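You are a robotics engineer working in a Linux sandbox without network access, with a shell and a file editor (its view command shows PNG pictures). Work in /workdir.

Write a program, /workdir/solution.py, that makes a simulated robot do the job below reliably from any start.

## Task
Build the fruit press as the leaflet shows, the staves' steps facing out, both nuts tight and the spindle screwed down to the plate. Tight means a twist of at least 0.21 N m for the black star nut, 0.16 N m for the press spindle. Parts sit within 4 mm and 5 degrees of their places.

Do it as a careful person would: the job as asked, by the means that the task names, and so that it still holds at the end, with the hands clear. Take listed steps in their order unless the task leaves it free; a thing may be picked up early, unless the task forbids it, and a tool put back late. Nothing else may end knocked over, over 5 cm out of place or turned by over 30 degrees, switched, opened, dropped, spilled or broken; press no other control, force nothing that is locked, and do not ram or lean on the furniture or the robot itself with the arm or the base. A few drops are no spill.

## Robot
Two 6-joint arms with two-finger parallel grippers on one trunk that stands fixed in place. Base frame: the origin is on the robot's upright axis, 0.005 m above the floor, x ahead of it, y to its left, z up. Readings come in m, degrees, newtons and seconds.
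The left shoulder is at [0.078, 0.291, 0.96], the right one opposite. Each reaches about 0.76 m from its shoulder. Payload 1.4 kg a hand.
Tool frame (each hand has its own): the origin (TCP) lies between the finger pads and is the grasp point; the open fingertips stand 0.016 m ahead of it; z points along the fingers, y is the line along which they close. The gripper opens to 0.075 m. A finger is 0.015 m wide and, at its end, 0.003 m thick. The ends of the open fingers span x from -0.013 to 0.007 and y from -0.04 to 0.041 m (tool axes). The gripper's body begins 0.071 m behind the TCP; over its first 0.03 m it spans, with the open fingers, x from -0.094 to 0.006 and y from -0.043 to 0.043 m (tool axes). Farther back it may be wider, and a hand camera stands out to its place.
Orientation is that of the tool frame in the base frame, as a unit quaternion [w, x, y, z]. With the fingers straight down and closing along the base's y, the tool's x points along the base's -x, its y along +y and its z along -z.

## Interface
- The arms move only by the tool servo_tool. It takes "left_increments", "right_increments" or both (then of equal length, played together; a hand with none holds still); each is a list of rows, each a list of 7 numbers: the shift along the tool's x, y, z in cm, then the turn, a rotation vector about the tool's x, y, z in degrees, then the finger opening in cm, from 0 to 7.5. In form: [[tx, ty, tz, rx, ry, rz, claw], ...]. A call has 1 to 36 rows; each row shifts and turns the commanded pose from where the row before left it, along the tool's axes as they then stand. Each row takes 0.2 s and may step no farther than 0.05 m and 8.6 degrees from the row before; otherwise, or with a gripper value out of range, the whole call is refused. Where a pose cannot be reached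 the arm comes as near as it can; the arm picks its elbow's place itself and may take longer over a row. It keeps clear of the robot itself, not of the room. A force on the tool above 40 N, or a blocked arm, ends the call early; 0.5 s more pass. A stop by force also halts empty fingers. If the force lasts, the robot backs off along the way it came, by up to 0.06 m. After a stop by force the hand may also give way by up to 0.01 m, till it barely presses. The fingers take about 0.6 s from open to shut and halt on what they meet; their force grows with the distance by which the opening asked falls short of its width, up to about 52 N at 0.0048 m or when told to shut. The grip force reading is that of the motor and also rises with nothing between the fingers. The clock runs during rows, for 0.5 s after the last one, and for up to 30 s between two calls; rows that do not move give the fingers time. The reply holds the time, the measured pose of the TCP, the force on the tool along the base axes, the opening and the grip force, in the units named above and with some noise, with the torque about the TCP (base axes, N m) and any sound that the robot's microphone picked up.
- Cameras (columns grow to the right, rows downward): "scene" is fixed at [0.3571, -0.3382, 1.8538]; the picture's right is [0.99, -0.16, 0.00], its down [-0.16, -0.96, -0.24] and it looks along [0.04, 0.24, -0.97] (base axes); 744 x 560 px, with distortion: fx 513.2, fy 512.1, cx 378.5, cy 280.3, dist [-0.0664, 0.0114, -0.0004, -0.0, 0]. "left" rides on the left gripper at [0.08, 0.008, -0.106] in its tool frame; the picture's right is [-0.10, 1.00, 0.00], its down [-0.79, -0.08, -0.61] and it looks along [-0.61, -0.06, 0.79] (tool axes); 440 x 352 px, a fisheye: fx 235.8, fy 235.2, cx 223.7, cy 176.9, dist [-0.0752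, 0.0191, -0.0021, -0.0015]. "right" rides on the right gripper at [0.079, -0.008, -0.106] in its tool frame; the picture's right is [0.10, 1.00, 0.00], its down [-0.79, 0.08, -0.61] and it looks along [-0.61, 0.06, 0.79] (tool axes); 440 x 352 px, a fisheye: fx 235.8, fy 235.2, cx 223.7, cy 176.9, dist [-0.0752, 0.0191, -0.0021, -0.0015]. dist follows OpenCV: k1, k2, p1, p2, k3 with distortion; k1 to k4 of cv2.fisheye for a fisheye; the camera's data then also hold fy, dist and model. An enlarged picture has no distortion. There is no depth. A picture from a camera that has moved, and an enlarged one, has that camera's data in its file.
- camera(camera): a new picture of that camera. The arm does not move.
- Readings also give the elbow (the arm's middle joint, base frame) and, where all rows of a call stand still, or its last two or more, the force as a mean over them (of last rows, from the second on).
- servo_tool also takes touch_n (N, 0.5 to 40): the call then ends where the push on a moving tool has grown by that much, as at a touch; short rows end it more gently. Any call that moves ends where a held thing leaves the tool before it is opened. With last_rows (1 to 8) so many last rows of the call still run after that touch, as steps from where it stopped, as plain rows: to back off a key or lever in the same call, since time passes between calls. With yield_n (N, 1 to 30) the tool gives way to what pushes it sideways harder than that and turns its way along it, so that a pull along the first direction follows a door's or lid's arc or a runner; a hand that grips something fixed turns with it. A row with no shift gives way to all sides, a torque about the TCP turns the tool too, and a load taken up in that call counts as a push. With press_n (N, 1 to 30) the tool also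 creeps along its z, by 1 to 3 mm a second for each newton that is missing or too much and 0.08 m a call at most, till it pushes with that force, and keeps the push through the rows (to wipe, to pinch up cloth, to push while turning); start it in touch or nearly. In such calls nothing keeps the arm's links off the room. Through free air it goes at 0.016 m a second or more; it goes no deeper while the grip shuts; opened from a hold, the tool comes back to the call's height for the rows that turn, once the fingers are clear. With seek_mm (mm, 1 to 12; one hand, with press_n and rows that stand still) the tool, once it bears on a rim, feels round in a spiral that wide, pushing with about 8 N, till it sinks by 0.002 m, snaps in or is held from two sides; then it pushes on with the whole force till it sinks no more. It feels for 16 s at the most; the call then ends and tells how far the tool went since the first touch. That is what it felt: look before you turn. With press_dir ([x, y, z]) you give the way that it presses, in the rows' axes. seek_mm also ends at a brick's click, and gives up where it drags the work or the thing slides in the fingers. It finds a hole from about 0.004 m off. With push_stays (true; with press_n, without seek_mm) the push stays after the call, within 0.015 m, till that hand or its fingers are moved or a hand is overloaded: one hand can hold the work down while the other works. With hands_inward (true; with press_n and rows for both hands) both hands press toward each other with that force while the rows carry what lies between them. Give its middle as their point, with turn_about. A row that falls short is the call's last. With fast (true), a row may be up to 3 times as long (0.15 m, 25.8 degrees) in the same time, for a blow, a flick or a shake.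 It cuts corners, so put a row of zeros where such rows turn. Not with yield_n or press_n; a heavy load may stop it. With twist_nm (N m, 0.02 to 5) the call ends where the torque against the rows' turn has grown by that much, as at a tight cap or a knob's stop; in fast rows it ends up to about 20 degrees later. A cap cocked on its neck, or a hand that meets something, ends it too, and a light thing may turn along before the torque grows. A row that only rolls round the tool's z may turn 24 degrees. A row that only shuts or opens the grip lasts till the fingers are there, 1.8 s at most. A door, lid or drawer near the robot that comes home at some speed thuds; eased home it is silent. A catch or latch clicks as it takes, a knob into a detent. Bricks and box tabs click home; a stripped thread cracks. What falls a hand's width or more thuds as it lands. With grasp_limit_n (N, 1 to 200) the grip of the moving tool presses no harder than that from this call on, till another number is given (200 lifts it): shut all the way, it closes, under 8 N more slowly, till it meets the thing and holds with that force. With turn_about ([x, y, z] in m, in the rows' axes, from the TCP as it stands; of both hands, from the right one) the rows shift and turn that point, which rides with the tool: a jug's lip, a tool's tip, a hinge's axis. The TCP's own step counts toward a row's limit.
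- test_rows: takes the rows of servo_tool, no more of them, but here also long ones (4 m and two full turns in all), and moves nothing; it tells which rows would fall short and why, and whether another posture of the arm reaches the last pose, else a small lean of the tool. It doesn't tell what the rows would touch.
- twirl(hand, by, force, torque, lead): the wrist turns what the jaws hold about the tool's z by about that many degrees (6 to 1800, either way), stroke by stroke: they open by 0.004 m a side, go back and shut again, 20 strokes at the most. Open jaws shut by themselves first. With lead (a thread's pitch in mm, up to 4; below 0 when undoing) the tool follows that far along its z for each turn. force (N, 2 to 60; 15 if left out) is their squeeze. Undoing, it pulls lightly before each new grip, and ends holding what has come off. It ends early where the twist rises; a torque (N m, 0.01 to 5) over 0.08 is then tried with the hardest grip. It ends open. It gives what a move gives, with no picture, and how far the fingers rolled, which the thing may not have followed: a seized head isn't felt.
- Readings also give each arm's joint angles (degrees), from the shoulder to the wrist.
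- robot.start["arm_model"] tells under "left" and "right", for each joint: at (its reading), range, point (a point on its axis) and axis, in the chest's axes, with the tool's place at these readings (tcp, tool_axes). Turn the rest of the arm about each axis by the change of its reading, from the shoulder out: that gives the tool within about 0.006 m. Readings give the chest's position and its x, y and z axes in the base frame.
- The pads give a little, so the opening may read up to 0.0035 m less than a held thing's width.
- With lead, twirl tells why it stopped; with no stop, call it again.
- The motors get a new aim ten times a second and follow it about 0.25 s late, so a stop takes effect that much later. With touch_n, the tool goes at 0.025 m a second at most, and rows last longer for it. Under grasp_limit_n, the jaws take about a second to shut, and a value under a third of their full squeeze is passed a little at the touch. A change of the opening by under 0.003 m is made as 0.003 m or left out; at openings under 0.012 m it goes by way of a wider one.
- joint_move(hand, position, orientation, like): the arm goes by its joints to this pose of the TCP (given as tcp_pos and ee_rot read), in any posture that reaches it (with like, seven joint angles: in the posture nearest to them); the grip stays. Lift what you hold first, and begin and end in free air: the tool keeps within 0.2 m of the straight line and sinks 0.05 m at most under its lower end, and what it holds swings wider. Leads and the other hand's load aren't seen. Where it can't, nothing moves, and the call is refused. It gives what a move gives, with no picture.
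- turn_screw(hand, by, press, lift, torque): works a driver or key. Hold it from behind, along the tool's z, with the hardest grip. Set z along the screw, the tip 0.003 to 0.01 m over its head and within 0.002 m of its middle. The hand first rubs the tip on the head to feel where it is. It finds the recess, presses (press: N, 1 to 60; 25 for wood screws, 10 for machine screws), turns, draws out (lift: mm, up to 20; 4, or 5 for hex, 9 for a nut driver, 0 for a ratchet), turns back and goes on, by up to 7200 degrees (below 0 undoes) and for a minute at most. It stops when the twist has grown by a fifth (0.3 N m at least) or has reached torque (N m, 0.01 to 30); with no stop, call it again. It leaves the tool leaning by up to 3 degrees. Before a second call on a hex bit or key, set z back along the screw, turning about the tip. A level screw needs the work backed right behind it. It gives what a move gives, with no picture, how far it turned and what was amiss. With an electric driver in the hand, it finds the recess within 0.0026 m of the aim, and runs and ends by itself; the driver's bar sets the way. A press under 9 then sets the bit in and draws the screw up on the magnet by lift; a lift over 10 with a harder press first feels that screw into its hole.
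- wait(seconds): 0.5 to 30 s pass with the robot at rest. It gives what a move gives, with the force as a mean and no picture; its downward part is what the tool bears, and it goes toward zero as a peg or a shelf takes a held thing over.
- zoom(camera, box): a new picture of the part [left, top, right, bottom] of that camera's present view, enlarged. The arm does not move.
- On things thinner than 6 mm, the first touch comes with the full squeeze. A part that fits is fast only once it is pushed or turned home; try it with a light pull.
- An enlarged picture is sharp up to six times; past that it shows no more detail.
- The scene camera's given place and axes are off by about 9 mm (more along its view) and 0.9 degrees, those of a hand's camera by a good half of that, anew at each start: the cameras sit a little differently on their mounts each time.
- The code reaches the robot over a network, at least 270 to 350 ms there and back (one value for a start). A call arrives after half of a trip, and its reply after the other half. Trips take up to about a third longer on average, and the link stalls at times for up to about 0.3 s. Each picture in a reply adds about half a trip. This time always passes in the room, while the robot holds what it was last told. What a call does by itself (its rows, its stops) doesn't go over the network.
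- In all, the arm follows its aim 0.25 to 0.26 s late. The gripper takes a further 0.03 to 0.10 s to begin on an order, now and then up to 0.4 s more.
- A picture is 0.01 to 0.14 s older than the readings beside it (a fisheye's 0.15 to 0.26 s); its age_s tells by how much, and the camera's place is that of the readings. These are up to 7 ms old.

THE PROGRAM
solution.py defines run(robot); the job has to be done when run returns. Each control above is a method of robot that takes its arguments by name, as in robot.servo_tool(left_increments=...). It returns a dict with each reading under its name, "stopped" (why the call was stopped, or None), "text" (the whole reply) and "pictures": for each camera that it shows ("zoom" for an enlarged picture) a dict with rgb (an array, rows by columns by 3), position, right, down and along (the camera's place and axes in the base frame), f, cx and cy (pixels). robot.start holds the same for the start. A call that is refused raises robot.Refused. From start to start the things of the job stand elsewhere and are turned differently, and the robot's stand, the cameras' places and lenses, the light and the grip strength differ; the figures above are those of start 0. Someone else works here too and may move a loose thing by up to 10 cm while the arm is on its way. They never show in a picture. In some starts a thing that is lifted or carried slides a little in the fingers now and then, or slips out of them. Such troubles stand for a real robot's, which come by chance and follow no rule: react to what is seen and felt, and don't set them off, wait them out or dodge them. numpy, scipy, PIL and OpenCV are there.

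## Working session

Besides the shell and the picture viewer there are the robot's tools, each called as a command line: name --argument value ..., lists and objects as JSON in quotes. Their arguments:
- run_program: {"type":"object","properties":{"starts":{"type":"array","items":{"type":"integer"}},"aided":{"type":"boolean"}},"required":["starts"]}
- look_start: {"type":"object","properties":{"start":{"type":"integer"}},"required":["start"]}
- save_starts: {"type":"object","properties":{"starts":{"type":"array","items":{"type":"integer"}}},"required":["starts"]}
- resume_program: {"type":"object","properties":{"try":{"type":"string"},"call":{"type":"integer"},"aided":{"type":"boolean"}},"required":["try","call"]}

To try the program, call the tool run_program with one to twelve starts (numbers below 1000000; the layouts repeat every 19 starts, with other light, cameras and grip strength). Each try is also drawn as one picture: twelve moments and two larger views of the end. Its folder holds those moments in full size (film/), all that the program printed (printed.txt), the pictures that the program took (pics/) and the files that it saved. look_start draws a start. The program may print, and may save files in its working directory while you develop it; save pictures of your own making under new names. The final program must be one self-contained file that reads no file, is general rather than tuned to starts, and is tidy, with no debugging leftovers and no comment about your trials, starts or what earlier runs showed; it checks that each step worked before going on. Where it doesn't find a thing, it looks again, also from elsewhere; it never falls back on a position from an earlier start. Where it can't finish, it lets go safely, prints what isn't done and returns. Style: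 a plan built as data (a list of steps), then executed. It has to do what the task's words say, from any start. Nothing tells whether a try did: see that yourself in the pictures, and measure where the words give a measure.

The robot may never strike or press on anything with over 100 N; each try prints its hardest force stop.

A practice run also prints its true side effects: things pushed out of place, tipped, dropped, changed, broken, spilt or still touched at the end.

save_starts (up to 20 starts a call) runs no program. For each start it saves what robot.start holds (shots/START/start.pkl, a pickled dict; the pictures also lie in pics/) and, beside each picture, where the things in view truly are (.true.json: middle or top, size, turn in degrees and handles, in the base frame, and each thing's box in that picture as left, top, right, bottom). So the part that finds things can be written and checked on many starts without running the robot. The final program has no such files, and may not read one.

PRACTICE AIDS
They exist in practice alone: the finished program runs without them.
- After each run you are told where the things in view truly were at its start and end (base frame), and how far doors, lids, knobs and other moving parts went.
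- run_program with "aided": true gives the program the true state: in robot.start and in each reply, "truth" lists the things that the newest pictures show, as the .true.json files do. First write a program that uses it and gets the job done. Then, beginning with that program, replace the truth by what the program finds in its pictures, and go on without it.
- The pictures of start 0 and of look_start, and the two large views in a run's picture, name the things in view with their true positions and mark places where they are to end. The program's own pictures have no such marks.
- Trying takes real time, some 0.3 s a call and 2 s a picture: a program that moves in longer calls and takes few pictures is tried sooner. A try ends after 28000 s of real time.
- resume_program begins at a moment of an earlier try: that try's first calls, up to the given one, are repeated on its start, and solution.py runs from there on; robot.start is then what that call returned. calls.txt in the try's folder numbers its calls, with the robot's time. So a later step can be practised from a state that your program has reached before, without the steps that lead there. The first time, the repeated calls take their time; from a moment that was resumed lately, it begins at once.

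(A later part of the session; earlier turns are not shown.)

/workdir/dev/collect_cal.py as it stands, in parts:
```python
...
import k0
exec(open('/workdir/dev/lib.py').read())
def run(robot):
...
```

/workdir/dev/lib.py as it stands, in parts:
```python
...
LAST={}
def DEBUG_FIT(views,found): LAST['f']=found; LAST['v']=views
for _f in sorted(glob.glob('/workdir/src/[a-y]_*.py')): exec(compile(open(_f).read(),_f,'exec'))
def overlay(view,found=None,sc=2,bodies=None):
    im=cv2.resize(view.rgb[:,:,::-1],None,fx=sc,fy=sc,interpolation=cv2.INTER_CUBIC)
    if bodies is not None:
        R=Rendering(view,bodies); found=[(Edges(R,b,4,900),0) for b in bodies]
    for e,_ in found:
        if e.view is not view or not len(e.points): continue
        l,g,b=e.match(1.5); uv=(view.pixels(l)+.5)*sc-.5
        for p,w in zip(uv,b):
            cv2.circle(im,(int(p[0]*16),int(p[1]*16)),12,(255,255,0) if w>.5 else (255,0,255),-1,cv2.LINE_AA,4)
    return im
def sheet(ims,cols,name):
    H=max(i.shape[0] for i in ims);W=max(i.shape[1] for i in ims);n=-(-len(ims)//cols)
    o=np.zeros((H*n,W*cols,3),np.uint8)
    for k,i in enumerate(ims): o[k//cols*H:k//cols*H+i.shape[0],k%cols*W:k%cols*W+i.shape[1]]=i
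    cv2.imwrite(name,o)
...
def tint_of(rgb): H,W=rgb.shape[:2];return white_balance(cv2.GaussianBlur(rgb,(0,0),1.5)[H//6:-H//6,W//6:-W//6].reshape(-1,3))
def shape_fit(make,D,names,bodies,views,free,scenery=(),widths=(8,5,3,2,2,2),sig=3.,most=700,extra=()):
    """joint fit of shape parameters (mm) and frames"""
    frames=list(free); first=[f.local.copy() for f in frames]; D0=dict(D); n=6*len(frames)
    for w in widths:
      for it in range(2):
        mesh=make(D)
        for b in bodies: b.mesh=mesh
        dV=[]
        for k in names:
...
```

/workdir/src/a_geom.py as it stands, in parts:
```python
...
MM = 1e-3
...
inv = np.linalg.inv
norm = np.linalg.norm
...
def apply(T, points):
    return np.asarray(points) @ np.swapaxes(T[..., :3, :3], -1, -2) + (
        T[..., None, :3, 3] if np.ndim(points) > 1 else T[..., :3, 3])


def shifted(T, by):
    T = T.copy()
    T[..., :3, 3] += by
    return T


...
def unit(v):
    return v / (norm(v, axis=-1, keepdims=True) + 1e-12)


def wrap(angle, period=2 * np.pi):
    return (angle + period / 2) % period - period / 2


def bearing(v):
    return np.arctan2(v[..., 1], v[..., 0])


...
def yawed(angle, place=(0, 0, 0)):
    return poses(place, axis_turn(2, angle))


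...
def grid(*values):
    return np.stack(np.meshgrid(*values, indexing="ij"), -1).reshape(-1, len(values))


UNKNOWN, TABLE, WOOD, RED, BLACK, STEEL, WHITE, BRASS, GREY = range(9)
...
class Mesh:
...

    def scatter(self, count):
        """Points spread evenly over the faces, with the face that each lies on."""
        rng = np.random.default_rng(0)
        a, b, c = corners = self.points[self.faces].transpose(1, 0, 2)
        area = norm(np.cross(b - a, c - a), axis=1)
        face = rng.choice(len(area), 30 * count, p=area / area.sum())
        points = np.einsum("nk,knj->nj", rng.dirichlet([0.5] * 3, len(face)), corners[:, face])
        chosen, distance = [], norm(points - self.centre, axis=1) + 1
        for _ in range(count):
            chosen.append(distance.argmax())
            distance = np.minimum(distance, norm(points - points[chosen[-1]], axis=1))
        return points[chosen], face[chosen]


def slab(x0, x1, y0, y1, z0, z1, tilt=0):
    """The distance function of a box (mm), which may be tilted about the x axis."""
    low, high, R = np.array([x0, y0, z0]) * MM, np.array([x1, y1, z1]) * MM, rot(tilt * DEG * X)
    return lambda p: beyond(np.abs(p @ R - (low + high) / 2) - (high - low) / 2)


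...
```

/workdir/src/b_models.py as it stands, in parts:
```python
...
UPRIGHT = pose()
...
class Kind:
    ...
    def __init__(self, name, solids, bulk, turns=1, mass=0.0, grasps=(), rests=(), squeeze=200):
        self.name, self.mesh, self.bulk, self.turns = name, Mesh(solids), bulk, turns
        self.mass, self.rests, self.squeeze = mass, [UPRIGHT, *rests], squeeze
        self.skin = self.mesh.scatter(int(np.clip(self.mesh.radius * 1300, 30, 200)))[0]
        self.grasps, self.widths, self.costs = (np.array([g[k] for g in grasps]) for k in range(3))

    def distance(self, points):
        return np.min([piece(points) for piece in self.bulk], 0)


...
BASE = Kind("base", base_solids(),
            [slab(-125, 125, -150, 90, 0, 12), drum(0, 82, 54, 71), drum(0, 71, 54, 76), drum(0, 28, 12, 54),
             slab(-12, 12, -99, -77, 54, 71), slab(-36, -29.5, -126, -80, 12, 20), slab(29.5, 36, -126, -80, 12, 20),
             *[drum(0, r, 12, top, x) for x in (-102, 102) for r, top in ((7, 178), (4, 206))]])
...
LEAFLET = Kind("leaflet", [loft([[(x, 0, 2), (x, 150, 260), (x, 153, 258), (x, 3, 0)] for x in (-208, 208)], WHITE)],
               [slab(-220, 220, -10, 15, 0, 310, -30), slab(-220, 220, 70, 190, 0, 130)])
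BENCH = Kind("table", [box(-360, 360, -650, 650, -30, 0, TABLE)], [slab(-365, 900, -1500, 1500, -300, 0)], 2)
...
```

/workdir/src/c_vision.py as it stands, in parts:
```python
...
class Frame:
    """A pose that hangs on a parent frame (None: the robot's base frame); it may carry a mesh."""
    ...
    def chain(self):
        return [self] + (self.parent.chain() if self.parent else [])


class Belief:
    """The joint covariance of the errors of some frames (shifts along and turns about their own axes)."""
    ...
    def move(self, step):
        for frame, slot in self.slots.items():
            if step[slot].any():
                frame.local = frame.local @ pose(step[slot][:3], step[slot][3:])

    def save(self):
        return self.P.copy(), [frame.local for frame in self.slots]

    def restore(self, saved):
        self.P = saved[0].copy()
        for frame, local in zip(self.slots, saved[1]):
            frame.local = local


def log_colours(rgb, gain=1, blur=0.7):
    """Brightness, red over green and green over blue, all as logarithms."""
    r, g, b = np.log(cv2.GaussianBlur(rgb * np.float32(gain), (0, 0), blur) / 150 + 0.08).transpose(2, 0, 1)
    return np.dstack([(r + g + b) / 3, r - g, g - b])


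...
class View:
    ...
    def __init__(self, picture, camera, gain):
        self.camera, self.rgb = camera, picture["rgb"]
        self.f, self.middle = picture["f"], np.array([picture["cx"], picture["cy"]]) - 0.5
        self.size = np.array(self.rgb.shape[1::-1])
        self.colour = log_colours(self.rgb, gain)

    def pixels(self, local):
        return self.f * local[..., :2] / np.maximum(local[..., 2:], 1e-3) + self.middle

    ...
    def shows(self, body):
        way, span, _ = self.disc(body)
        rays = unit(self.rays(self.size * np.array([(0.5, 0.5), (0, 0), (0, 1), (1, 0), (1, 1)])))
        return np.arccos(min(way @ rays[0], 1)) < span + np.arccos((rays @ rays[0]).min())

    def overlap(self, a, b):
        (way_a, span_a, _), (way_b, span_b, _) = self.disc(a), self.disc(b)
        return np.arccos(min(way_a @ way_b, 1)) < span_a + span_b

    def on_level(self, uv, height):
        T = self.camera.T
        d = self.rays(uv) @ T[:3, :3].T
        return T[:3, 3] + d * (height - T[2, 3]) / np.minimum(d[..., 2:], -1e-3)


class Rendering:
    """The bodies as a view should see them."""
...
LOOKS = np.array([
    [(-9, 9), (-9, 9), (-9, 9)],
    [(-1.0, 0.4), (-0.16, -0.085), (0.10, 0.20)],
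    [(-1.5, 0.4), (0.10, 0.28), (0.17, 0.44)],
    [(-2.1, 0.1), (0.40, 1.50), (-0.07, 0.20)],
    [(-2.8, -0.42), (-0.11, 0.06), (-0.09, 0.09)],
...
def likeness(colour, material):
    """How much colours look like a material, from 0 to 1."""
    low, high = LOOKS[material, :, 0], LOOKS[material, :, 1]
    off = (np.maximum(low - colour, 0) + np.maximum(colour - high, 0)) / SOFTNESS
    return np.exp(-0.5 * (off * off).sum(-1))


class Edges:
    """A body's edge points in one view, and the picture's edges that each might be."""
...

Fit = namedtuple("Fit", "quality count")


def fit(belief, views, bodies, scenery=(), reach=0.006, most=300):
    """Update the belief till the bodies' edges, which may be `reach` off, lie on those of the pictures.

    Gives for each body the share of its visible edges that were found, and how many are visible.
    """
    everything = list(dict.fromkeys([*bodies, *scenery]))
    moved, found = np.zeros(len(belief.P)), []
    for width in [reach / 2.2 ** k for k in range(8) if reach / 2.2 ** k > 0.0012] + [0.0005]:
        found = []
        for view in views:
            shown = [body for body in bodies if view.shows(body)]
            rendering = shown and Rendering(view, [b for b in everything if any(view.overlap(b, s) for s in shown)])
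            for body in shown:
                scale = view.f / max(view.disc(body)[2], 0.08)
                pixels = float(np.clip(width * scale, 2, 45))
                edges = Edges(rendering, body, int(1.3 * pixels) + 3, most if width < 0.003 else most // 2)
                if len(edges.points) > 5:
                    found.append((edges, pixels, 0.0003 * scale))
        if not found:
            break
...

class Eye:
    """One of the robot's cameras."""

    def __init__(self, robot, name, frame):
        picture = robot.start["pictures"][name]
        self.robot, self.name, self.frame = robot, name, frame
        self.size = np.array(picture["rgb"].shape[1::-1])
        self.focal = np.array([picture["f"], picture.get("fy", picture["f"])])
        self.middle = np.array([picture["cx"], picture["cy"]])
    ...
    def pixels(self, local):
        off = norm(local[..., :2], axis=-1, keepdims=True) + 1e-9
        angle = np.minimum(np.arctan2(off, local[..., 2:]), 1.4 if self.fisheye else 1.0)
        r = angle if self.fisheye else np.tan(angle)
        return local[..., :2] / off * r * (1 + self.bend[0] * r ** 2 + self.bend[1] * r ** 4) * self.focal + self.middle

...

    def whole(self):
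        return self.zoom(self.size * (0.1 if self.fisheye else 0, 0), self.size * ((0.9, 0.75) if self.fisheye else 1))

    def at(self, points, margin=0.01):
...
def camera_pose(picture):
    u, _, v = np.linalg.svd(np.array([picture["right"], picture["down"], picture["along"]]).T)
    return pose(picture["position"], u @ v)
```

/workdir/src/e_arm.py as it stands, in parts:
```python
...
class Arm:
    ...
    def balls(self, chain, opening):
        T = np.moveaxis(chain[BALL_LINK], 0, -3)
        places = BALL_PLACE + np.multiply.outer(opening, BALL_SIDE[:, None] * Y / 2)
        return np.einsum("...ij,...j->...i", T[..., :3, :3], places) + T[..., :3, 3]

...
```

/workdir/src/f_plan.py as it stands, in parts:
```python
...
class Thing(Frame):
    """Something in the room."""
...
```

```bash
cd /workdir && python - <<'EOF'
p='/workdir/src/c_vision.py'; s=open(p).read()
s=s.replace('''        self.colour = log_colours(self.rgb, gain)
''','''        self.colour, self.blockers = log_colours(self.rgb, gain), []
''')
s=s.replace("rendering = shown and Rendering(view, [b for b in everything if any(view.overlap(b, s) for s in shown)])",
"everything = dict.fromkeys([*bodies, *scenery, *view.blockers])\n            rendering = shown and Rendering(view, [b for b in everything if any(view.overlap(b, s) for s in shown)])")
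s=s.replace("    everything = list(dict.fromkeys([*bodies, *scenery]))\n","")
s=s.replace('''    def whole(self):
        return self.zoom(self.size * (0.1 if self.fisheye else 0, 0), self.size * ((0.9, 0.75) if self.fisheye else 1))
''','''    def tiles(self, points):
        """Enlarged views that together show the points, as far as they are in sight."""
        uv = self.pixels(apply(inv(self.frame.T), points))
        limit = self.size * (1, 0.6 if self.fisheye else 1)
        uv = uv[np.all((uv > 0) & (uv < limit), 1)]
        if len(uv) < 10:
            return []
        low, span = uv.min(0), np.maximum(np.ptp(uv, axis=0), 40)
        count = np.ceil(span / 230)
        return [self.zoom(np.maximum(low + span * k / count - 22, 0), np.minimum(low + span * (k + 1) / count + 22, self.size))
                for k in grid(*map(np.arange, count))]
''')
open(p,'w').write(s)
EOF
cat > src/g_find.py <<'EOF'


# ---------------------------------------------------------------- finding things by their colours

CELL, CORNER, CELLS = 0.004, np.array([0.0, -0.9]), (300, 450)


class Evidence:
    """What the colours in some views say of each place over the table, leaving out what known things explain."""

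    def __init__(self, views, height):
        self.views, self.height, self.levels, self.looks = views, height, {}, []
        for view in views:
            looks = [likeness(view.colour, material) for material in range(len(LOOKS))]
            grey = np.clip(view.colour[..., 0] * 70 + 180, 0, 255).astype(np.uint8)
            ground = cv2.medianBlur(grey, 2 * int(0.012 * view.f / norm(view.camera.T[:3, 3] - view.on_level(view.size / 2, height))) + 3)
            looks[STEEL] = np.minimum(cv2.blur(cv2.absdiff(grey, ground), (3, 3)) / np.float32(10), 1) * (1 - np.maximum(looks[WOOD], looks[RED]))
            looks[BLACK] = looks[GREY] = np.maximum(looks[BLACK], looks[GREY])
            self.looks.append(looks)
        self.open = [np.ones(view.size[::-1], np.float32) for view in views]
        for view in views:
            self.explain(view.blockers, [view])

    def explain(self, bodies, views):
        self.levels = {}
        for view, looks, unexplained in zip(self.views, self.looks, self.open):
            for body in (body for body in bodies if view in views and view.shows(body)):
                local = apply(inv(view.camera.T) @ body.T, body.mesh.points)
                corners = np.clip(view.pixels(local), -2e4, 2e4).astype(np.int32)[body.mesh.faces]
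                ahead = local[body.mesh.faces, 2].min(1) > 0.005
                brush = np.ones((2 * int(0.002 * view.f / max(local[:, 2].mean(), 0.15)) + 3,) * 2, np.uint8)
                for material in np.unique(body.mesh.material):
                    mask = np.zeros(unexplained.shape, np.uint8)
                    for triangle in corners[ahead & (body.mesh.material == material)]:
                        cv2.fillConvexPoly(mask, triangle, 1)
                    fits = 1 if material in (STEEL, WHITE) else cv2.dilate(looks[material], brush)
                    unexplained *= 1 - cv2.dilate(mask, brush) * fits

    def level(self, material, z):
        """For each cell, from -1 to 1, how much the place at height `z` over the table looks like a material."""
        key = material, round(z / 0.006)
        if key not in self.levels:
            total = np.zeros((*CELLS, 2), np.float32)
            cells = np.array([[0, CELL, CORNER[0]], [CELL, 0, CORNER[1]], [0, 0, self.height + key[1] * 0.006], [0, 0, 1]])
            for view, looks, unexplained in zip(self.views, self.looks, self.open):
                lens = np.array([[view.f, 0, view.middle[0], 0], [0, view.f, view.middle[1], 0], [0, 0, 1, 0]])
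                total += cv2.warpPerspective(cv2.merge([(2 * looks[material] - 1) * unexplained, unexplained]),
                                             lens @ inv(view.camera.T) @ cells, CELLS[::-1], flags=cv2.WARP_INVERSE_MAP | cv2.INTER_LINEAR)
            self.levels[key] = np.pad(total[..., 0] / (total[..., 1] + 0.7), 80)
        return self.levels[key]

    def candidates(self, kind, rests, count, yaws=None):
        """The likeliest poses of a kind of thing, each with a score up to 1."""
        points, faces = kind.samples
        materials = kind.mesh.material[faces]
        step = min(0.012 / kind.mesh.radius, 20 * DEG)
        options = [yawed(yaw) @ rest for rest in rests for yaw in (
            np.arange(0, 2 * np.pi / (kind.turns if rest[2, 2] > 0.99 else 1), step) if yaws is None else yaws)]
        best, choice = np.full(CELLS, -np.inf, np.float32), np.zeros(CELLS, int)
        for number, T in enumerate(options):
            own = apply(T, points)
            beside = own + 0.009 * unit(kind.mesh.normals[faces] @ T[:3, :3].T * (1, 1, 0) + 0.1 * (own - own.mean(0)) * (1, 1, 0))
            outside = (kind.distance(apply(inv(T), beside)) > 0.006) & (materials != UNKNOWN)
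            score = np.zeros(CELLS, np.float32)
            for places, used, weight in ((own, materials != UNKNOWN, 1.0), (beside, outside, -0.4)):
                for place, material in zip(places[used], materials[used]):
                    i, j = np.round(place[:2] / CELL).astype(int) + 80
                    cv2.scaleAdd(self.level(material, place[2])[i:i + CELLS[0], j:j + CELLS[1]], weight / used.sum(), score, score)
            choice[score > best] = number
            best = np.maximum(best, score)
        peaks = np.argwhere((best == ndimage.maximum_filter(best, 7)) & (best != 0))
        peaks = peaks[np.argsort(-best[tuple(peaks.T)])[:count]]
        return [(best[i, j], shifted(options[choice[i, j]], [*(CORNER + CELL * np.array([i, j])), self.height])) for i, j in peaks]

    def table(self):
        """The pose of the table's top: the rectangle of its size that holds the most green."""
        green = cv2.resize(self.level(TABLE, 0), None, fx=0.5, fy=0.5, interpolation=cv2.INTER_AREA)
        size = tuple(int(side / (2 * CELL)) for side in np.ptp(BENCH.mesh.points, axis=0)[1::-1])
        options = []
        for yaw in range(-70, 71):
            M = cv2.getRotationMatrix2D((green.shape[1] / 2, green.shape[0] / 2), -yaw, 1)
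            sums = cv2.blur(cv2.warpAffine(green, M, green.shape[::-1]), size, borderType=cv2.BORDER_CONSTANT)
            _, score, _, place = cv2.minMaxLoc(sums)
            cell = (cv2.invertAffineTransform(M) @ (*place, 1))[::-1] * 2 - 80
            options.append((score, yaw, (*(CORNER + CELL * cell), self.height)))
        _, yaw, place = max(options)
        return yawed(yaw * DEG, place)
EOF
python - <<'EOF'
p='/workdir/src/b_models.py'; s=open(p).read()
s=s.replace("""        self.skin = self.mesh.scatter(int(np.clip(self.mesh.radius * 1300, 30, 200)))[0]
""","""        self.samples = self.mesh.scatter(int(np.clip(self.mesh.radius * 1100, 30, 120)))
        self.skin = self.samples[0]
""")
open(p,'w').write(s)
p='/workdir/dev/lib.py'; s=open(p).read()
s=s[:s.index('def shape_fit')]
s=s.replace("for _f in sorted","def LOG(*a):\n    if LAST.get('loud'): print(*[np.round(x,2) if isinstance(x,(np.ndarray,float)) else x for x in a])\nfor _f in sorted")
s=s.replace("found=[(Edges(R,b,4,900),0) for b in bodies]","found=[(Edges(R,b,4,900),0,0) for b in bodies]").replace("for e,_ in found:","for e,*_ in found:")
s+='''
np.set_printoptions(precision=3,suppress=True,linewidth=200)
def truth(s):
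    T={}
    for c in ('scene','left','right'):
        for t in json.load(open(f'/workdir/shots/{s}/pics/000_{c}.true.json'))['things']: T[(t['name'],tuple(t['centre']))]=t
    return list(T.values())
class Fake:
    """a robot that only has the start pictures"""
    def __init__(s,n): s.start=pickle.load(open(f'/workdir/shots/{n}/start.pkl','rb'))
    def zoom(s,camera,box):
        p=dict(s.start['pictures'][camera]); K=np.array([[p['f'],0,p['cx']-.5],[0,p.get('fy',p['f']),p['cy']-.5],[0,0,1]]); K2=K.copy();K2[1,1]=p['f'];K2[:2,2]-=box[:2]
        m=cv2.initUndistortRectifyMap(K,np.array(p.get('dist',[0]*5),float),None,K2,(box[2]-box[0],box[3]-box[1]),cv2.CV_32FC1)
        p.update(rgb=cv2.remap(p['rgb'],*m,cv2.INTER_LINEAR),cx=p['cx']-box[0],cy=p['cy']-box[1]); return {'pictures':{'zoom':p}}
'''
open(p,'w').write(s)
EOF
cat > dev/t.py <<'EOF'
exec(open('/workdir/dev/lib.py').read())
ims=[]
for s in range(int(sys.argv[1]),int(sys.argv[2])):
    t0=time.time();r=Fake(s);B=Belief();arms=[Arm(r,h,B) for h in HANDS]
    eye=Eye(r,'scene',Frame(camera_pose(r.start['pictures']['scene'])));v=eye.zoom((0,0),eye.size);v.blockers=[b for a in arms for b in a.bodies]
    E=Evidence([v],.74);T=E.table();t1=time.time();ty=bearing(T[:3,0])
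    c=E.candidates(BASE,[UPRIGHT],2,np.arange(0,360,8)*DEG);t2=time.time()
    l=E.candidates(LEAFLET,[UPRIGHT],2,ty-np.pi/2+np.arange(-40,41,5)*DEG)
    t=[t for t in truth(s) if 'base' in t['name']][0]
    print(s,'tab',T[:2,3],round(ty/DEG),'base',np.round([c[0][0],c[1][0]],2),np.round((apply(c[0][1],[0,-.03,0])[:2]-t['centre'][:2])*1e3),round(wrap(bearing(c[0][1][:3,0])/DEG-t['yaw'],360)),round(t['yaw']-ty/DEG),'leaf',np.round([l[0][0],l[1][0]],2),(inv(T)@l[0][1])[:2,3],round((bearing(l[0][1][:3,0])-ty)/DEG),np.round([t1-t0,t2-t1,time.time()-t2],1))
    ims.append(overlay(v,sc=.7,bodies=[Thing(BENCH,T,None),Thing(BASE,c[0][1],None),Thing(LEAFLET,l[0][1],None),*v.blockers]))
sheet(ims[:9],3,'v/a.png')
EOF
python dev/t.py 0 38
```

```text
0 tab [ 0.643 -0.023] 7 base [0.14 0.11] [-27.   2.] 4 -91 leaf [0.53 0.52] [-0.521  0.111] -95 [0.2 0.3 0.2]
1 tab [ 0.733 -0.085] 3 base [0.11 0.1 ] [ 1. -0.] -3 -88 leaf [0.59 0.59] [-0.545 -0.154] -85 [0.2 0.3 0.2]
2 tab [0.632 0.007] 5 base [0.09 0.09] [528. 473.] 1 -94 leaf [0.47 0.47] [-0.56   0.066] -95 [0.2 0.3 0.2]
3 tab [ 0.682 -0.21 ] -4 base [0.12 0.07] [ 20. -13.] 2 -94 leaf [0.57 0.57] [-0.542  0.325] -90 [0.2 0.3 0.2]
4 tab [ 0.582 -0.863] -6 base [0.17 0.11] [-18.  11.] -1 -89 leaf [0.47 0.4 ] [0.11  0.847] -100 [0.2 0.4 0.2]
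5 tab [0.739 0.019] -7 base [0.1  0.07] [-10.  -2.] -5 -84 leaf [0.47 0.42] [-0.516  0.469] -120 [0.2 0.4 0.2]
6 tab [ 0.587 -0.418] -41 base [0.12 0.07] [ 15. -14.] 2 -89 leaf [0.59 0.59] [-0.574  0.473] -100 [0.2 0.4 0.2]
7 tab [ 0.614 -0.229] -38 base [0.14 0.1 ] [-21.  -3.] 0 -90 leaf [0.59 0.59] [-0.606  0.441] -125 [0.2 0.4 0.2]
8 tab [ 0.595 -0.195] -49 base [0.1 0.1] [ 249. -636.] -77 -2 leaf [0.59 0.59] [-0.619  0.433] -130 [0.2 0.4 0.2]
9 tab [ 0.702 -0.072] -2 base [0.15 0.11] [8. 5.] 5 -91 leaf [0.58 0.58] [-0.605 -0.022] -70 [0.2 0.3 0.2]
10 tab [ 0.67  -0.112] 3 base [0.11 0.08] [-6.  1.] -5 -86 leaf [0.51 0.51] [-0.529 -0.509] -50 [0.2 0.3 0.2]
11 tab [ 0.696 -0.159] -6 base [0.08 0.08] [611. 371.] -176 -90 leaf [0.59 0.58] [-0.539  0.381] -95 [0.2 0.3 0.2]
12 tab [1.09  0.335] -40 base [0.12 0.08] [-10.  -5.] -1 -87 leaf [0.55 0.55] [-0.586 -0.475] -120 [0.2 0.4 0.2]
13 tab [0.757 0.096] 7 base [0.19 0.11] [2. 7.] 1 -80 leaf [0.53 0.53] [-0.572  0.111] -90 [0.2 0.3 0.2]
14 tab [ 0.704 -0.068] 0 base [0.2  0.12] [ 4. -6.] 1 -89 leaf [0.58 0.58] [-0.58  0.04] -90 [0.2 0.3 0.2]
15 tab [1.074 0.454] -35 base [0.11 0.11] [ 642. -136.] 172 -89 leaf [0.59 0.58] [-0.625 -0.645] -95 [0.2 0.3 0.2]
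16 tab [ 0.683 -0.111] -7 base [0.07 0.06] [-7. 24.] 4 -93 leaf [0.56 0.56] [-0.525  0.475] -100 [0.2 0.3 0.2]
17 tab [ 0.664 -0.121] -4 base [0.16 0.11] [14. 10.] -3 -97 leaf [0.54 0.54] [-0.555  0.142] -90 [0.2 0.3 0.2]
18 tab [ 0.69 -0.09] -4 base [0.08 0.05] [-10.   2.] -2 -90 leaf [0.58 0.57] [-0.552  0.237] -90 [0.2 0.3 0.2]
19 tab [ 0.772 -0.023] 7 base [0.09 0.09] [ 2. -4.] 4 -91 leaf [0.59 0.59] [-0.597 -0.069] -100 [0.2 0.4 0.2]
20 tab [ 0.624 -0.02 ] -1 base [0.14 0.14] [43. 16.] -83 -84 leaf [0.48 0.42] [ 0.174 -0.073] -90 [0.2 0.3 0.2]
21 tab [0.767 0.022] 6 base [0.14 0.06] [20. 31.] 1 -95 leaf [0.59 0.59] [-0.574 -0.191] -85 [0.2 0.4 0.2]
22 tab [ 0.664 -0.233] -4 base [0.16 0.16] [  4. -17.] 2 -94 leaf [0.46 0.43] [ 0.118 -0.083] -100 [0.2 0.3 0.2]
23 tab [ 0.74  -0.145] -5 base [0.12 0.07] [21.  1.] -1 -90 leaf [0.59 0.59] [-0.574  0.183] -85 [0.2 0.3 0.2]
24 tab [ 0.709 -0.038] -5 base [0.11 0.08] [ 13. -13.] 3 -86 leaf [0.59 0.59] [-0.551  0.186] -85 [0.2 0.4 0.2]
25 tab [ 0.746 -0.371] 4 base [0.15 0.07] [11.  4.] -3 -89 leaf [0.59 0.59] [-0.634 -0.314] -65 [0.2 0.3 0.2]
26 tab [ 0.638 -0.17 ] -39 base [0.13 0.07] [ 7. -5.] 0 -89 leaf [0.59 0.59] [-0.556  0.385] -100 [0.2 0.3 0.2]
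27 tab [ 0.614 -0.213] -48 base [0.12 0.12] [ 599. -230.] 3 -3 leaf [0.59 0.59] [-0.776  0.604] -130 [0.2 0.3 0.2]
28 tab [ 0.693 -0.057] -3 base [0.15 0.08] [ 4. 13.] -3 -90 leaf [0.46 0.45] [-0.542  0.694] -110 [0.2 0.3 0.2]
29 tab [ 0.651 -0.082] 2 base [0.08 0.08] [526. 425.] -5 -85 leaf [0.51 0.51] [-0.536  0.105] -90 [0.2 0.3 0.2]
30 tab [ 0.694 -0.153] -7 base [0.12 0.07] [-17.  15.] 0 -89 leaf [0.58 0.58] [-0.521 -0.104] -90 [0.2 0.3 0.2]
31 tab [ 0.539 -0.461] -41 base [0.11 0.1 ] [-10.   4.] -1 -86 leaf [0.46 0.45] [-0.51  0.48] -120 [0.2 0.3 0.2]
32 tab [0.744 0.078] 7 base [0.18 0.08] [-14.  -9.] 1 -80 leaf [0.59 0.58] [-0.513  0.412] -90 [0.2 0.3 0.2]
33 tab [ 0.737 -0.042] 1 base [0.2  0.12] [36. 18.] 1 -90 leaf [0.58 0.58] [-0.576  0.052] -90 [0.2 0.4 0.2]
34 tab [ 0.585 -0.151] -41 base [0.12 0.11] [ 469. -383.] 84 -83 leaf [0.59 0.59] [-0.59  0.44] -110 [0.2 0.4 0.2]
35 tab [ 0.642 -0.114] -7 base [0.1  0.09] [611. 368.] 92 -93 leaf [0.48 0.48] [-0.524  0.083] -90 [0.2 0.3 0.2]
36 tab [ 0.659 -0.134] -2 base [0.12 0.11] [9. 2.] 5 -99 leaf [0.54 0.49] [-0.59  -0.507] -70 [0.2 0.3 0.1]
37 tab [ 0.754 -0.124] -3 base [0.19 0.11] [ 3. 15.] -2 -91 leaf [0.59 0.59] [-0.575  0.399] -105 [0.2 0.3 0.2]
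```

View /workdir/v/a.png

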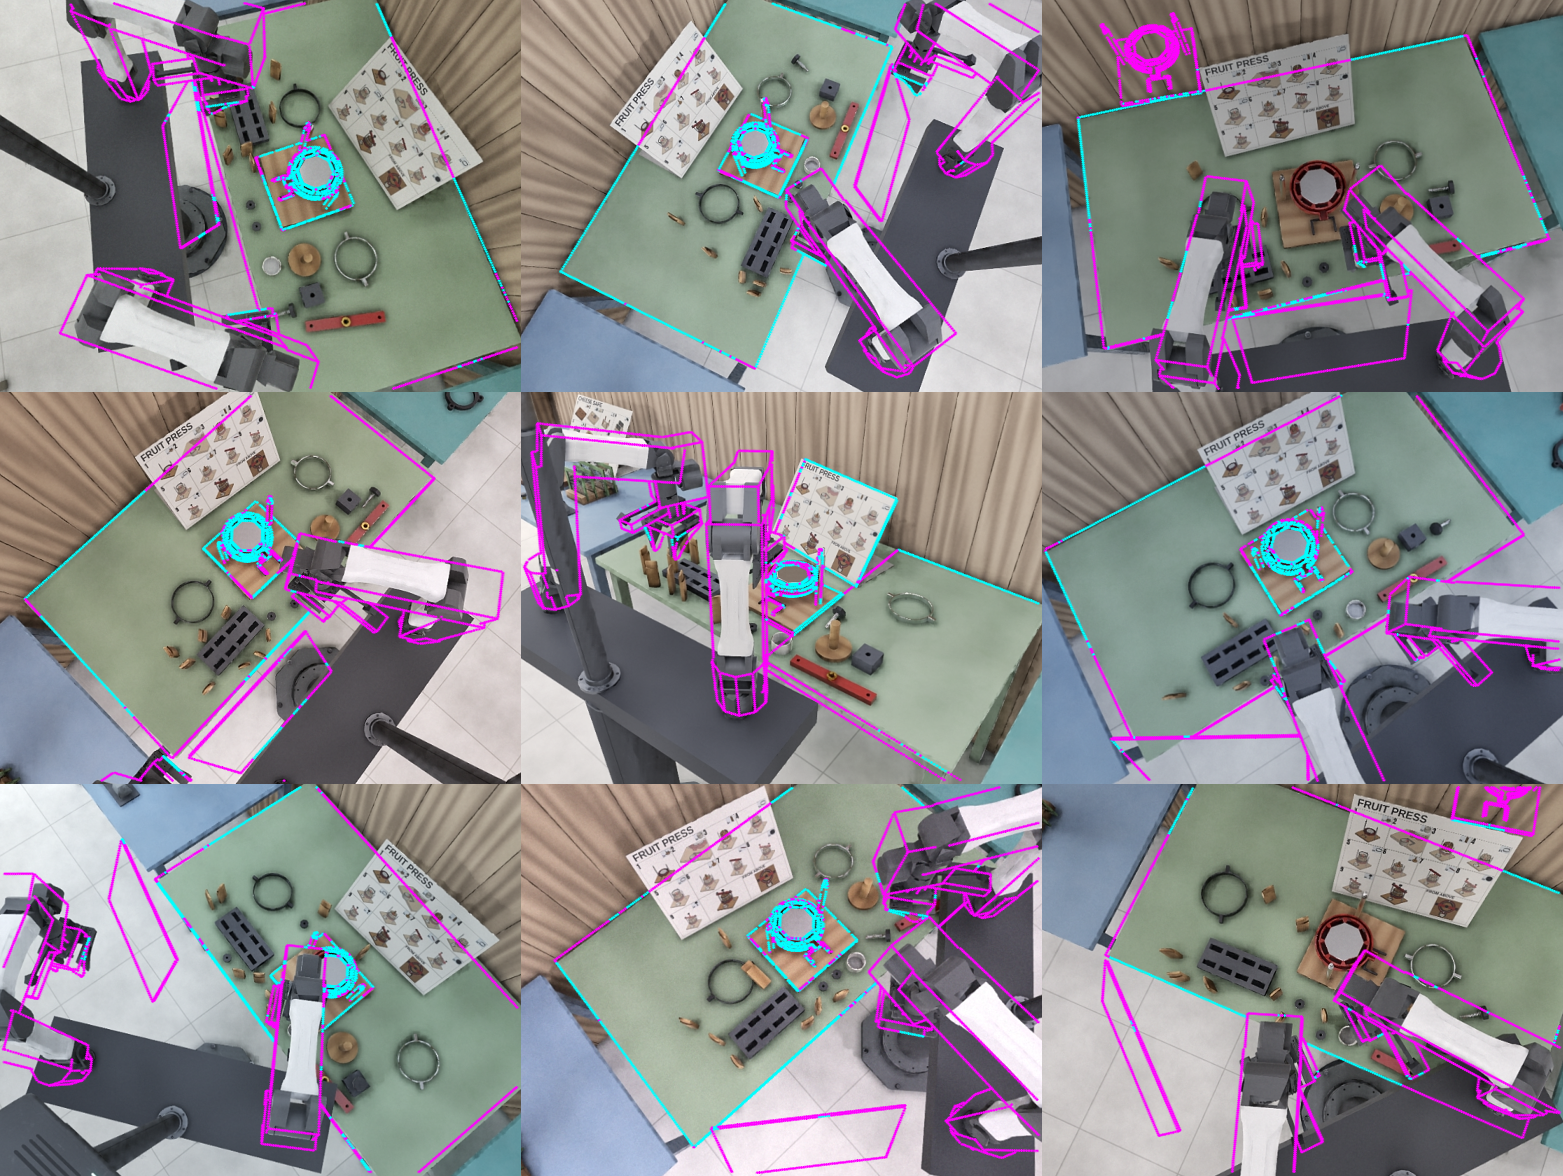

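```bash
cd /workdir && python - <<'EOF'
p='/workdir/src/a_geom.py'; s=open(p).read()
a=s.index('    def scatter');b=s.index('def slab')
s=s[:a]+'''    def scatter(self, count):
        """Random points on the faces, with the face that each lies on."""
        rng = np.random.default_rng(0)
        a, b, c = corners = self.points[self.faces].transpose(1, 0, 2)
        area = norm(np.cross(b - a, c - a), axis=1)
        face = rng.choice(len(area), count, p=area / area.sum())
        return np.einsum("nk,knj->nj", rng.dirichlet([1] * 3, count), corners[:, face]), face


def spread_out(points, count):
    """The indices of some of the points that lie far apart."""
    chosen, distance = [], norm(points - points.mean(0), axis=1) + 1e3
    for _ in range(min(count, len(points))):
        chosen.append(distance.argmax())
        distance = np.minimum(distance, norm(points - points[chosen[-1]], axis=1))
    return chosen


'''+s[b:]
open(p,'w').write(s)
p='/workdir/src/b_models.py'; s=open(p).read()
s=s.replace("""        self.samples = self.mesh.scatter(int(np.clip(self.mesh.radius * 1100, 30, 120)))
        self.skin = self.samples[0]
""","""        points, faces = self.mesh.scatter(3000)
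        self.skin = points[spread_out(points, int(np.clip(self.mesh.radius * 1100, 30, 120)))]
        normals, materials = self.mesh.normals[faces], self.mesh.material[faces]
        exposed = self.distance(points + np.array([4, 12, 25, 45])[:, None, None] * MM * (normals + Z / 2)).min(0) > 0
        shown = np.flatnonzero(exposed & (normals[:, 2] > -0.4) & (materials != UNKNOWN))[:len(self.skin) + 20]
        self.samples = (points - 1.5 * MM * normals)[shown], normals[shown], materials[shown]
""")
open(p,'w').write(s)
p='/workdir/src/g_find.py'; s=open(p).read()
s=s.replace("""        points, faces = kind.samples
        materials = kind.mesh.material[faces]
""","""        points, normals, materials = kind.samples
""")
s=s.replace("own + 0.009 * unit(kind.mesh.normals[faces] @","own + 0.011 * unit(normals @")
s=s.replace("outside = (kind.distance(apply(inv(T), beside)) > 0.006) & (materials != UNKNOWN)","outside = kind.distance(apply(inv(T), beside)) > 0.006")
s=s.replace("""            for places, used, weight in ((own, materials != UNKNOWN, 1.0), (beside, outside, -0.4)):
                for place, material in zip(places[used], materials[used]):""","""            for places, wanted, weight in ((own, materials, 1.0), (beside[outside], materials[outside], -0.4)):
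                for place, material in zip(places, wanted):""").replace("weight / used.sum()","weight / len(places)")
s=s.replace("def candidates(self, kind, rests, count, yaws=None):","def candidates(self, kind, rests, count, table, yaws=None):").replace('each with a score up to 1','on the table, each with a score up to 1')
s=s.replace("""        peaks = peaks[np.argsort(-best[tuple(peaks.T)])[:count]]
        return [(best[i, j], shifted(options[choice[i, j]], [*(CORNER + CELL * np.array([i, j])), self.height])) for i, j in peaks]
""","""        found = [(best[i, j], shifted(options[choice[i, j]], [*(CORNER + CELL * np.array([i, j])), self.height]))
                 for i, j in peaks[np.argsort(-best[tuple(peaks.T)])[:2000]]]
        back = inv(table)
        return [(score, T) for score, T in found if (np.abs((back @ T)[:2, 3]) < (0.38, 0.66)).all()][:count]
""")
s=s.replace("green = cv2.resize(self.level(TABLE, 0), None","green = cv2.resize(np.maximum(self.level(TABLE, 0), -0.05), None")
open(p,'w').write(s)
EOF
sed -i 's/\[UPRIGHT\],2,/[UPRIGHT],2,T,/g' dev/t.py; python dev/t.py 0 76
```

```text
/workdir/src/g_find.py:61: RuntimeWarning: Mean of empty slice.
  beside = own + 0.011 * unit(normals @ T[:3, :3].T * (1, 1, 0) + 0.1 * (own - own.mean(0)) * (1, 1, 0))
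numpy/_core/_methods.py:136: RuntimeWarning: invalid value encountered in divide
  ret = um.true_divide(
Traceback (most recent call last):
  File "/workdir/dev/t.py", line 10, in <module>
    print(s,'tab',T[:2,3],round(ty/DEG),'base',np.round([c[0][0],c[1][0]],2),np.round((apply(c[0][1],[0,-.03,0])[:2]-t['centre'][:2])*1e3),round(wrap(bearing(c[0][1][:3,0])/DEG-t['yaw'],360)),round(t['yaw']-ty/DEG),'leaf',np.round([l[0][0],l[1][0]],2),(inv(T)@l[0][1])[:2,3],round((bearing(l[0][1][:3,0])-ty)/DEG),np.round([t1-t0,t2-t1,time.time()-t2],1))
                                                                                                                                                                                                                                        ~^^^
IndexError: list index out of range
```

```bash
cd /workdir && sed -i 's|(normals + Z / 2)).min(0) > 0|(normals + Z / 2)).min(0) > -MM|; s|np.array(\[4, 12, 25, 45\])|np.array([9, 16, 28, 45])|' src/b_models.py; python dev/t.py 0 76
```

```text
0 tab [ 0.651 -0.023] 6 base [0.23 0.06] [-23.   6.] 4 -90 leaf [0.47 0.46] [0.081 0.035] -80 [0.2 0.4 0.2]
1 tab [ 0.733 -0.085] 3 base [0.21 0.1 ] [ 5. -0.] -3 -88 leaf [0.51 0.51] [ 0.127 -0.005] -100 [0.2 0.3 0.2]
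2 tab [0.632 0.007] 5 base [0.16 0.07] [-12.  25.] 1 -94 leaf [0.48 0.48] [0.133 0.002] -85 [0.2 0.4 0.2]
3 tab [ 0.685 -0.209] -3 base [0.17 0.1 ] [ 20. -13.] 2 -95 leaf [0.5  0.48] [ 0.112 -0.098] -105 [0.2 0.4 0.2]
4 tab [ 0.649 -0.104] -4 base [0.11 0.11] [-106.   95.] -25 -91 leaf [0.51 0.51] [0.15  0.082] -100 [0.2 0.4 0.2]
5 tab [0.748 0.029] -6 base [0.2  0.09] [-6.  2.] -5 -85 leaf [0.48 0.46] [ 0.072 -0.11 ] -95 [0.2 0.4 0.2]Traceback (most recent call last):
  File "/workdir/dev/t.py", line 10, in <module>
    print(s,'tab',T[:2,3],round(ty/DEG),'base',np.round([c[0][0],c[1][0]],2),np.round((apply(c[0][1],[0,-.03,0])[:2]-t['centre'][:2])*1e3),round(wrap(bearing(c[0][1][:3,0])/DEG-t['yaw'],360)),round(t['yaw']-ty/DEG),'leaf',np.round([l[0][0],l[1][0]],2),(inv(T)@l[0][1])[:2,3],round((bearing(l[0][1][:3,0])-ty)/DEG),np.round([t1-t0,t2-t1,time.time()-t2],1))
                                                                                                                                                                                                                                        ~^^^
IndexError: list index out of range
```

```bash
cd /workdir && python - <<'EOF'
p='/workdir/src/g_find.py'; s=open(p).read()
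a=s.index("        found = [(best[i, j]");b=s.index("    def table(")
s=s[:a]+'''        places = np.c_[CORNER + CELL * peaks, np.full(len(peaks), self.height)]
        order = np.argsort(-best[tuple(peaks.T)])
        order = order[(np.abs(apply(inv(table), places[order])[:, :2]) < (0.38, 0.66)).all(1)]
        return [(best[tuple(peaks[k])], shifted(options[choice[tuple(peaks[k])]], places[k])) for k in order[:count]]

'''+s[b:]
open(p,'w').write(s)
EOF
cat > dev/t2.py <<'EOF'
exec(open('/workdir/dev/lib.py').read())
ims=[]
print(np.bincount(BASE.samples[2]))
for s in (2,4,8):
    r=Fake(s)
    eye=Eye(r,'scene',Frame(camera_pose(r.start['pictures']['scene'])));v=eye.zoom((0,0),eye.size)
    E=Evidence([v],.74);L=E.looks[0]
    ims+=[v.rgb[:,:,::-1],(np.dstack([L[BLACK],L[WOOD],L[RED]])*255).astype(np.uint8),(np.dstack([L[WHITE],L[TABLE],L[STEEL]])*255).astype(np.uint8)]
sheet([cv2.resize(i,None,fx=.7,fy=.7) for i in ims],3,'v/a.png')
EOF
python dev/t2.py
```

```text
[ 0  0 58 46  3 33]
```

View /workdir/v/a.png

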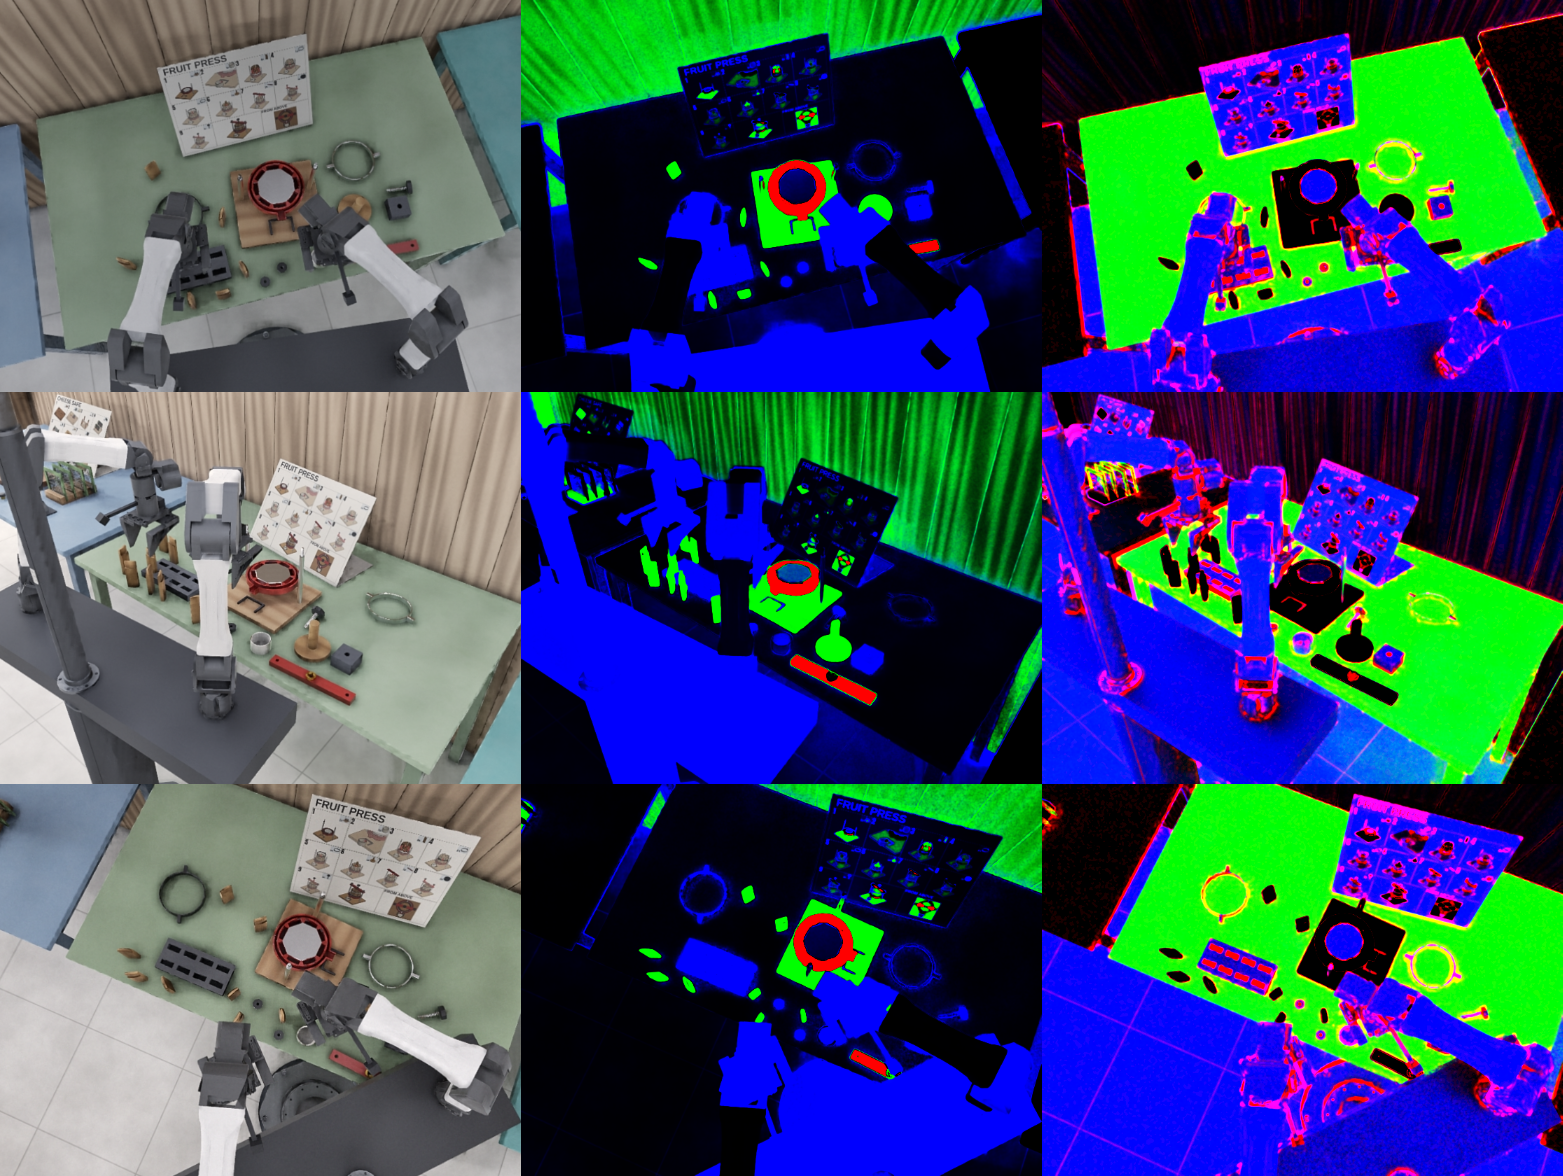

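```bash
cd /workdir && python - <<'EOF'
p='/workdir/src/b_models.py'; s=open(p).read()
s=s.replace("""        shown = np.flatnonzero(exposed & (normals[:, 2] > -0.4) & (materials != UNKNOWN))[:len(self.skin) + 20]
""","""        vague = np.isin(materials, (UNKNOWN, STEEL) if RED in materials else UNKNOWN)
        shown = np.flatnonzero(exposed & (normals[:, 2] > -0.4) & ~vague)[:len(self.skin) + 20]
""")
open(p,'w').write(s)
p='/workdir/src/c_vision.py'; s=open(p).read()
s=s.replace("def fit(belief, views, bodies, scenery=(), reach=0.006, most=300):","def fit(belief, views, bodies, scenery=(), reach=0.006, most=300, guess=0.0):")
s=s.replace("""    moved, found = np.zeros(len(belief.P)), []
""","""    moved, found = np.zeros(len(belief.P)) + guess, []
    belief.move(moved)
""")
s=s.replace("""    def save(self):""","""    def draw(self, rng):
        spread, axes = np.linalg.eigh(self.P)
        return axes @ (np.sqrt(np.maximum(spread - 1e-12, 0)) * rng.normal(size=len(spread))) * (np.diag(self.P) > 0)

    def save(self):""")
s=s.replace('''class Eye:''','''def best_fit(belief, views, bodies, scenery, reach, tries):
    """Fit from several first guesses till one agrees well; the belief stays as it was if none does."""
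    rng, before = np.random.default_rng(0), belief.save()
    best = 0.0, before
    for attempt in range(tries):
        result = fit(belief, views, bodies, scenery, reach, guess=belief.draw(rng) if attempt else 0.0)
        quality = min((f.quality for f in result.values() if f.count > 15), default=0.0)
        LOG("   fit", len(views), *[(round(f.quality, 2).item(), int(f.count)) for f in result.values()])  # DEV
        if quality > best[0]:
            best = quality, belief.save()
        belief.restore(before)
        if best[0] > GOOD_FIT - 0.02 * attempt:
            break
    if best[0] > POOR_FIT:
        belief.restore(best[1])
    return best[0]


class Eye:''')
s=s.replace('Fit = namedtuple("Fit", "quality count")','Fit = namedtuple("Fit", "quality count")\nGOOD_FIT, POOR_FIT = 0.62, 0.42')
open(p,'w').write(s)
EOF
python dev/t.py 0 76 | awk '{print $1,$0}' | grep -o 'base.*leaf' | tr '\n' ' ' | sed 's/leaf/\n/g; s/base//g' | paste - - - 
python - <<'EOF'
exec(open('/workdir/dev/lib.py').read())
r=Fake(0);a=Arm(r,'left',Belief())
print(len(BALL_LINK),KEY_BALLS.sum())
for q in ([60,-20,115,60,0,0],[60,-25,100,70,0,0],[70,-25,95,75,0,0],[60,-15,90,70,0,0]):
    ch=a.chain(np.array(q)*DEG);b=a.balls(ch,.075);print(ch[6,:3,3],(b-BALL_RADIUS[:,None]).min(0),(b+BALL_RADIUS[:,None]).max(0))
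EOF
```

```text
 [0.31 0.17] [-23.   6.] 4 -90 	  [0.33 0.2 ] [ 5. -0.] 5 -88 	  [0.27 0.11] [-12.  25.] 1 -94 
  [0.25 0.18] [16. -9.] 2 -95 	  [0.19 0.18] [-117.   23.] -9 -91 	  [0.32 0.2 ] [-10.   2.] -5 -85 
  [0.21 0.13] [ 19. -18.] 2 -90 	  [0.33 0.19] [-21.   1.] 0 -90 	  [0.28 0.11] [-13.  10.] 3 -2 
  [0.35 0.18] [8. 5.] 5 -91 	  [0.28 0.15] [-2.  5.] -5 -86 	  [0.21 0.11] [-9. 15.] 0 -90 
  [0.32 0.18] [-10.   3.] -1 -86 	  [0.37 0.2 ] [ 2. 11.] 1 -80 	  [0.32 0.22] [ 4. -6.] 1 -90 
  [0.17 0.14] [6. 3.] 4 -85 	  [0.3  0.21] [-6. 24.] -4 -93 	  [0.32 0.2 ] [14. 10.] -3 -97 
  [0.22 0.11] [-6. -2.] -2 -91 	  [0.33 0.21] [ 2. -0.] 4 -91 	  [0.23 0.21] [25.  5.] 85 -87 
  [0.36 0.2 ] [20. 31.] 1 -95 	  [0.24 0.2 ] [  9. -17.] -6 -94 	  [0.2  0.14] [25.  5.] -1 -90 
  [0.3  0.16] [ 17. -13.] 3 -87 	  [0.34 0.19] [15.  4.] -3 -89 	  [0.33 0.17] [ 3. -1.] 0 -88 
  [0.18 0.13] [ 4. -7.] -5 -3 	  [0.32 0.19] [ 0. 13.] 5 -90 	  [0.22 0.11] [-18.  29.] 3 -85 
  [0.33 0.21] [-12.  19.] -8 -89 	  [0.26 0.15] [-6.  8.] -1 -87 	  [0.34 0.19] [-14.  -5.] 1 -80 
  [0.33 0.22] [36. 18.] 1 -90 	  [0.26 0.16] [-14.  23.] 4 -83 	  [0.18 0.1 ] [ -6. -31.] -4 -93 
  [0.23 0.15] [10.  6.] -3 -99 	  [0.35 0.18] [ 3. 15.] -2 -91 	  [0.33 0.17] [-11.   7.] -4 -89 
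  [0.26 0.2 ] [-17.  22.] -3 -86 	  [0.26 0.23] [ 12. -39.] 1 -96 	  [0.2  0.18] [-18. -10.] 98 -96 
  [0.21 0.17] [ -2. -49.] -1 -91 	  [0.34 0.16] [-3. -9.] 3 -88 	  [0.33 0.18] [ 26. -14.] 5 -90 
  [0.18 0.16] [ 38. -46.] -168 -92 	  [0.28 0.14] [-5.  2.] 3 -3 	  [0.26 0.17] [-16.   5.] -3 -91 
  [0.32 0.19] [14. -7.] 3 -87 	  [0.36 0.17] [-12. -17.] 0 -90 	  [0.28 0.17] [-28. -13.] -1 -86 
  [0.33 0.19] [ 2. -9.] 1 -79 	  [0.26 0.12] [24. 14.] 1 -90 	  [0.34 0.17] [8. 7.] -1 -83 
  [0.34 0.22] [-18.  11.] -4 -93 	  [0.24 0.22] [10.  6.] -3 -98 	  [0.32 0.17] [-14.  14.] -2 -90 
  [0.29 0.22] [ 3. -8.] 4 -89 	  [0.15 0.14] [  8. -24.] 125 -88 	  [0.32 0.17] [8. 5.] 1 -95 
  [0.2  0.12] [ 8. -9.] 2 -94 	  [0.29 0.15] [-18.   7.] -1 -89 	  [0.2  0.16] [-31.  43.] -5 -85 
  [0.18 0.13] [ 30. -51.] -174 -89 	  [0.33 0.18] [12. -4.] 3 -89 	  [0.31 0.14] [ -8. -15.] -5 -3 
  [0.33 0.2 ] [ 4. 10.] -3 -91 	  [0.33 0.17] [-18.  -7.] 3 -86 	  [0.35 0.18] [-5. -5.] 0 -90 
  [0.29 0.15] [-16.  -6.] 2 -87 	  [0.32 0.19] [ -6. -17.] 1 -79 	  [0.37 0.17] [-24. -30.] 1 -89 
  [0.17 0.13] [-6.  3.] 4 -84 	  [0.3  0.18] [5. 9.] 4 -94 	  [0.31 0.17] [-10.  22.] -3 -97 
  [0.25 0.25] [34.  2.] -178 -91 	 	
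106 9
[0.179 0.508 1.005] [-0.047  0.172  0.988] [0.257 0.584 1.315]
[0.174 0.501 1.094] [-0.06   0.149  1.016] [0.244 0.564 1.373]
[0.133 0.507 1.112] [-0.046  0.141  1.016] [0.203 0.565 1.392]
[0.195 0.538 1.11 ] [-0.039  0.186  1.023] [0.265 0.601 1.388]
```

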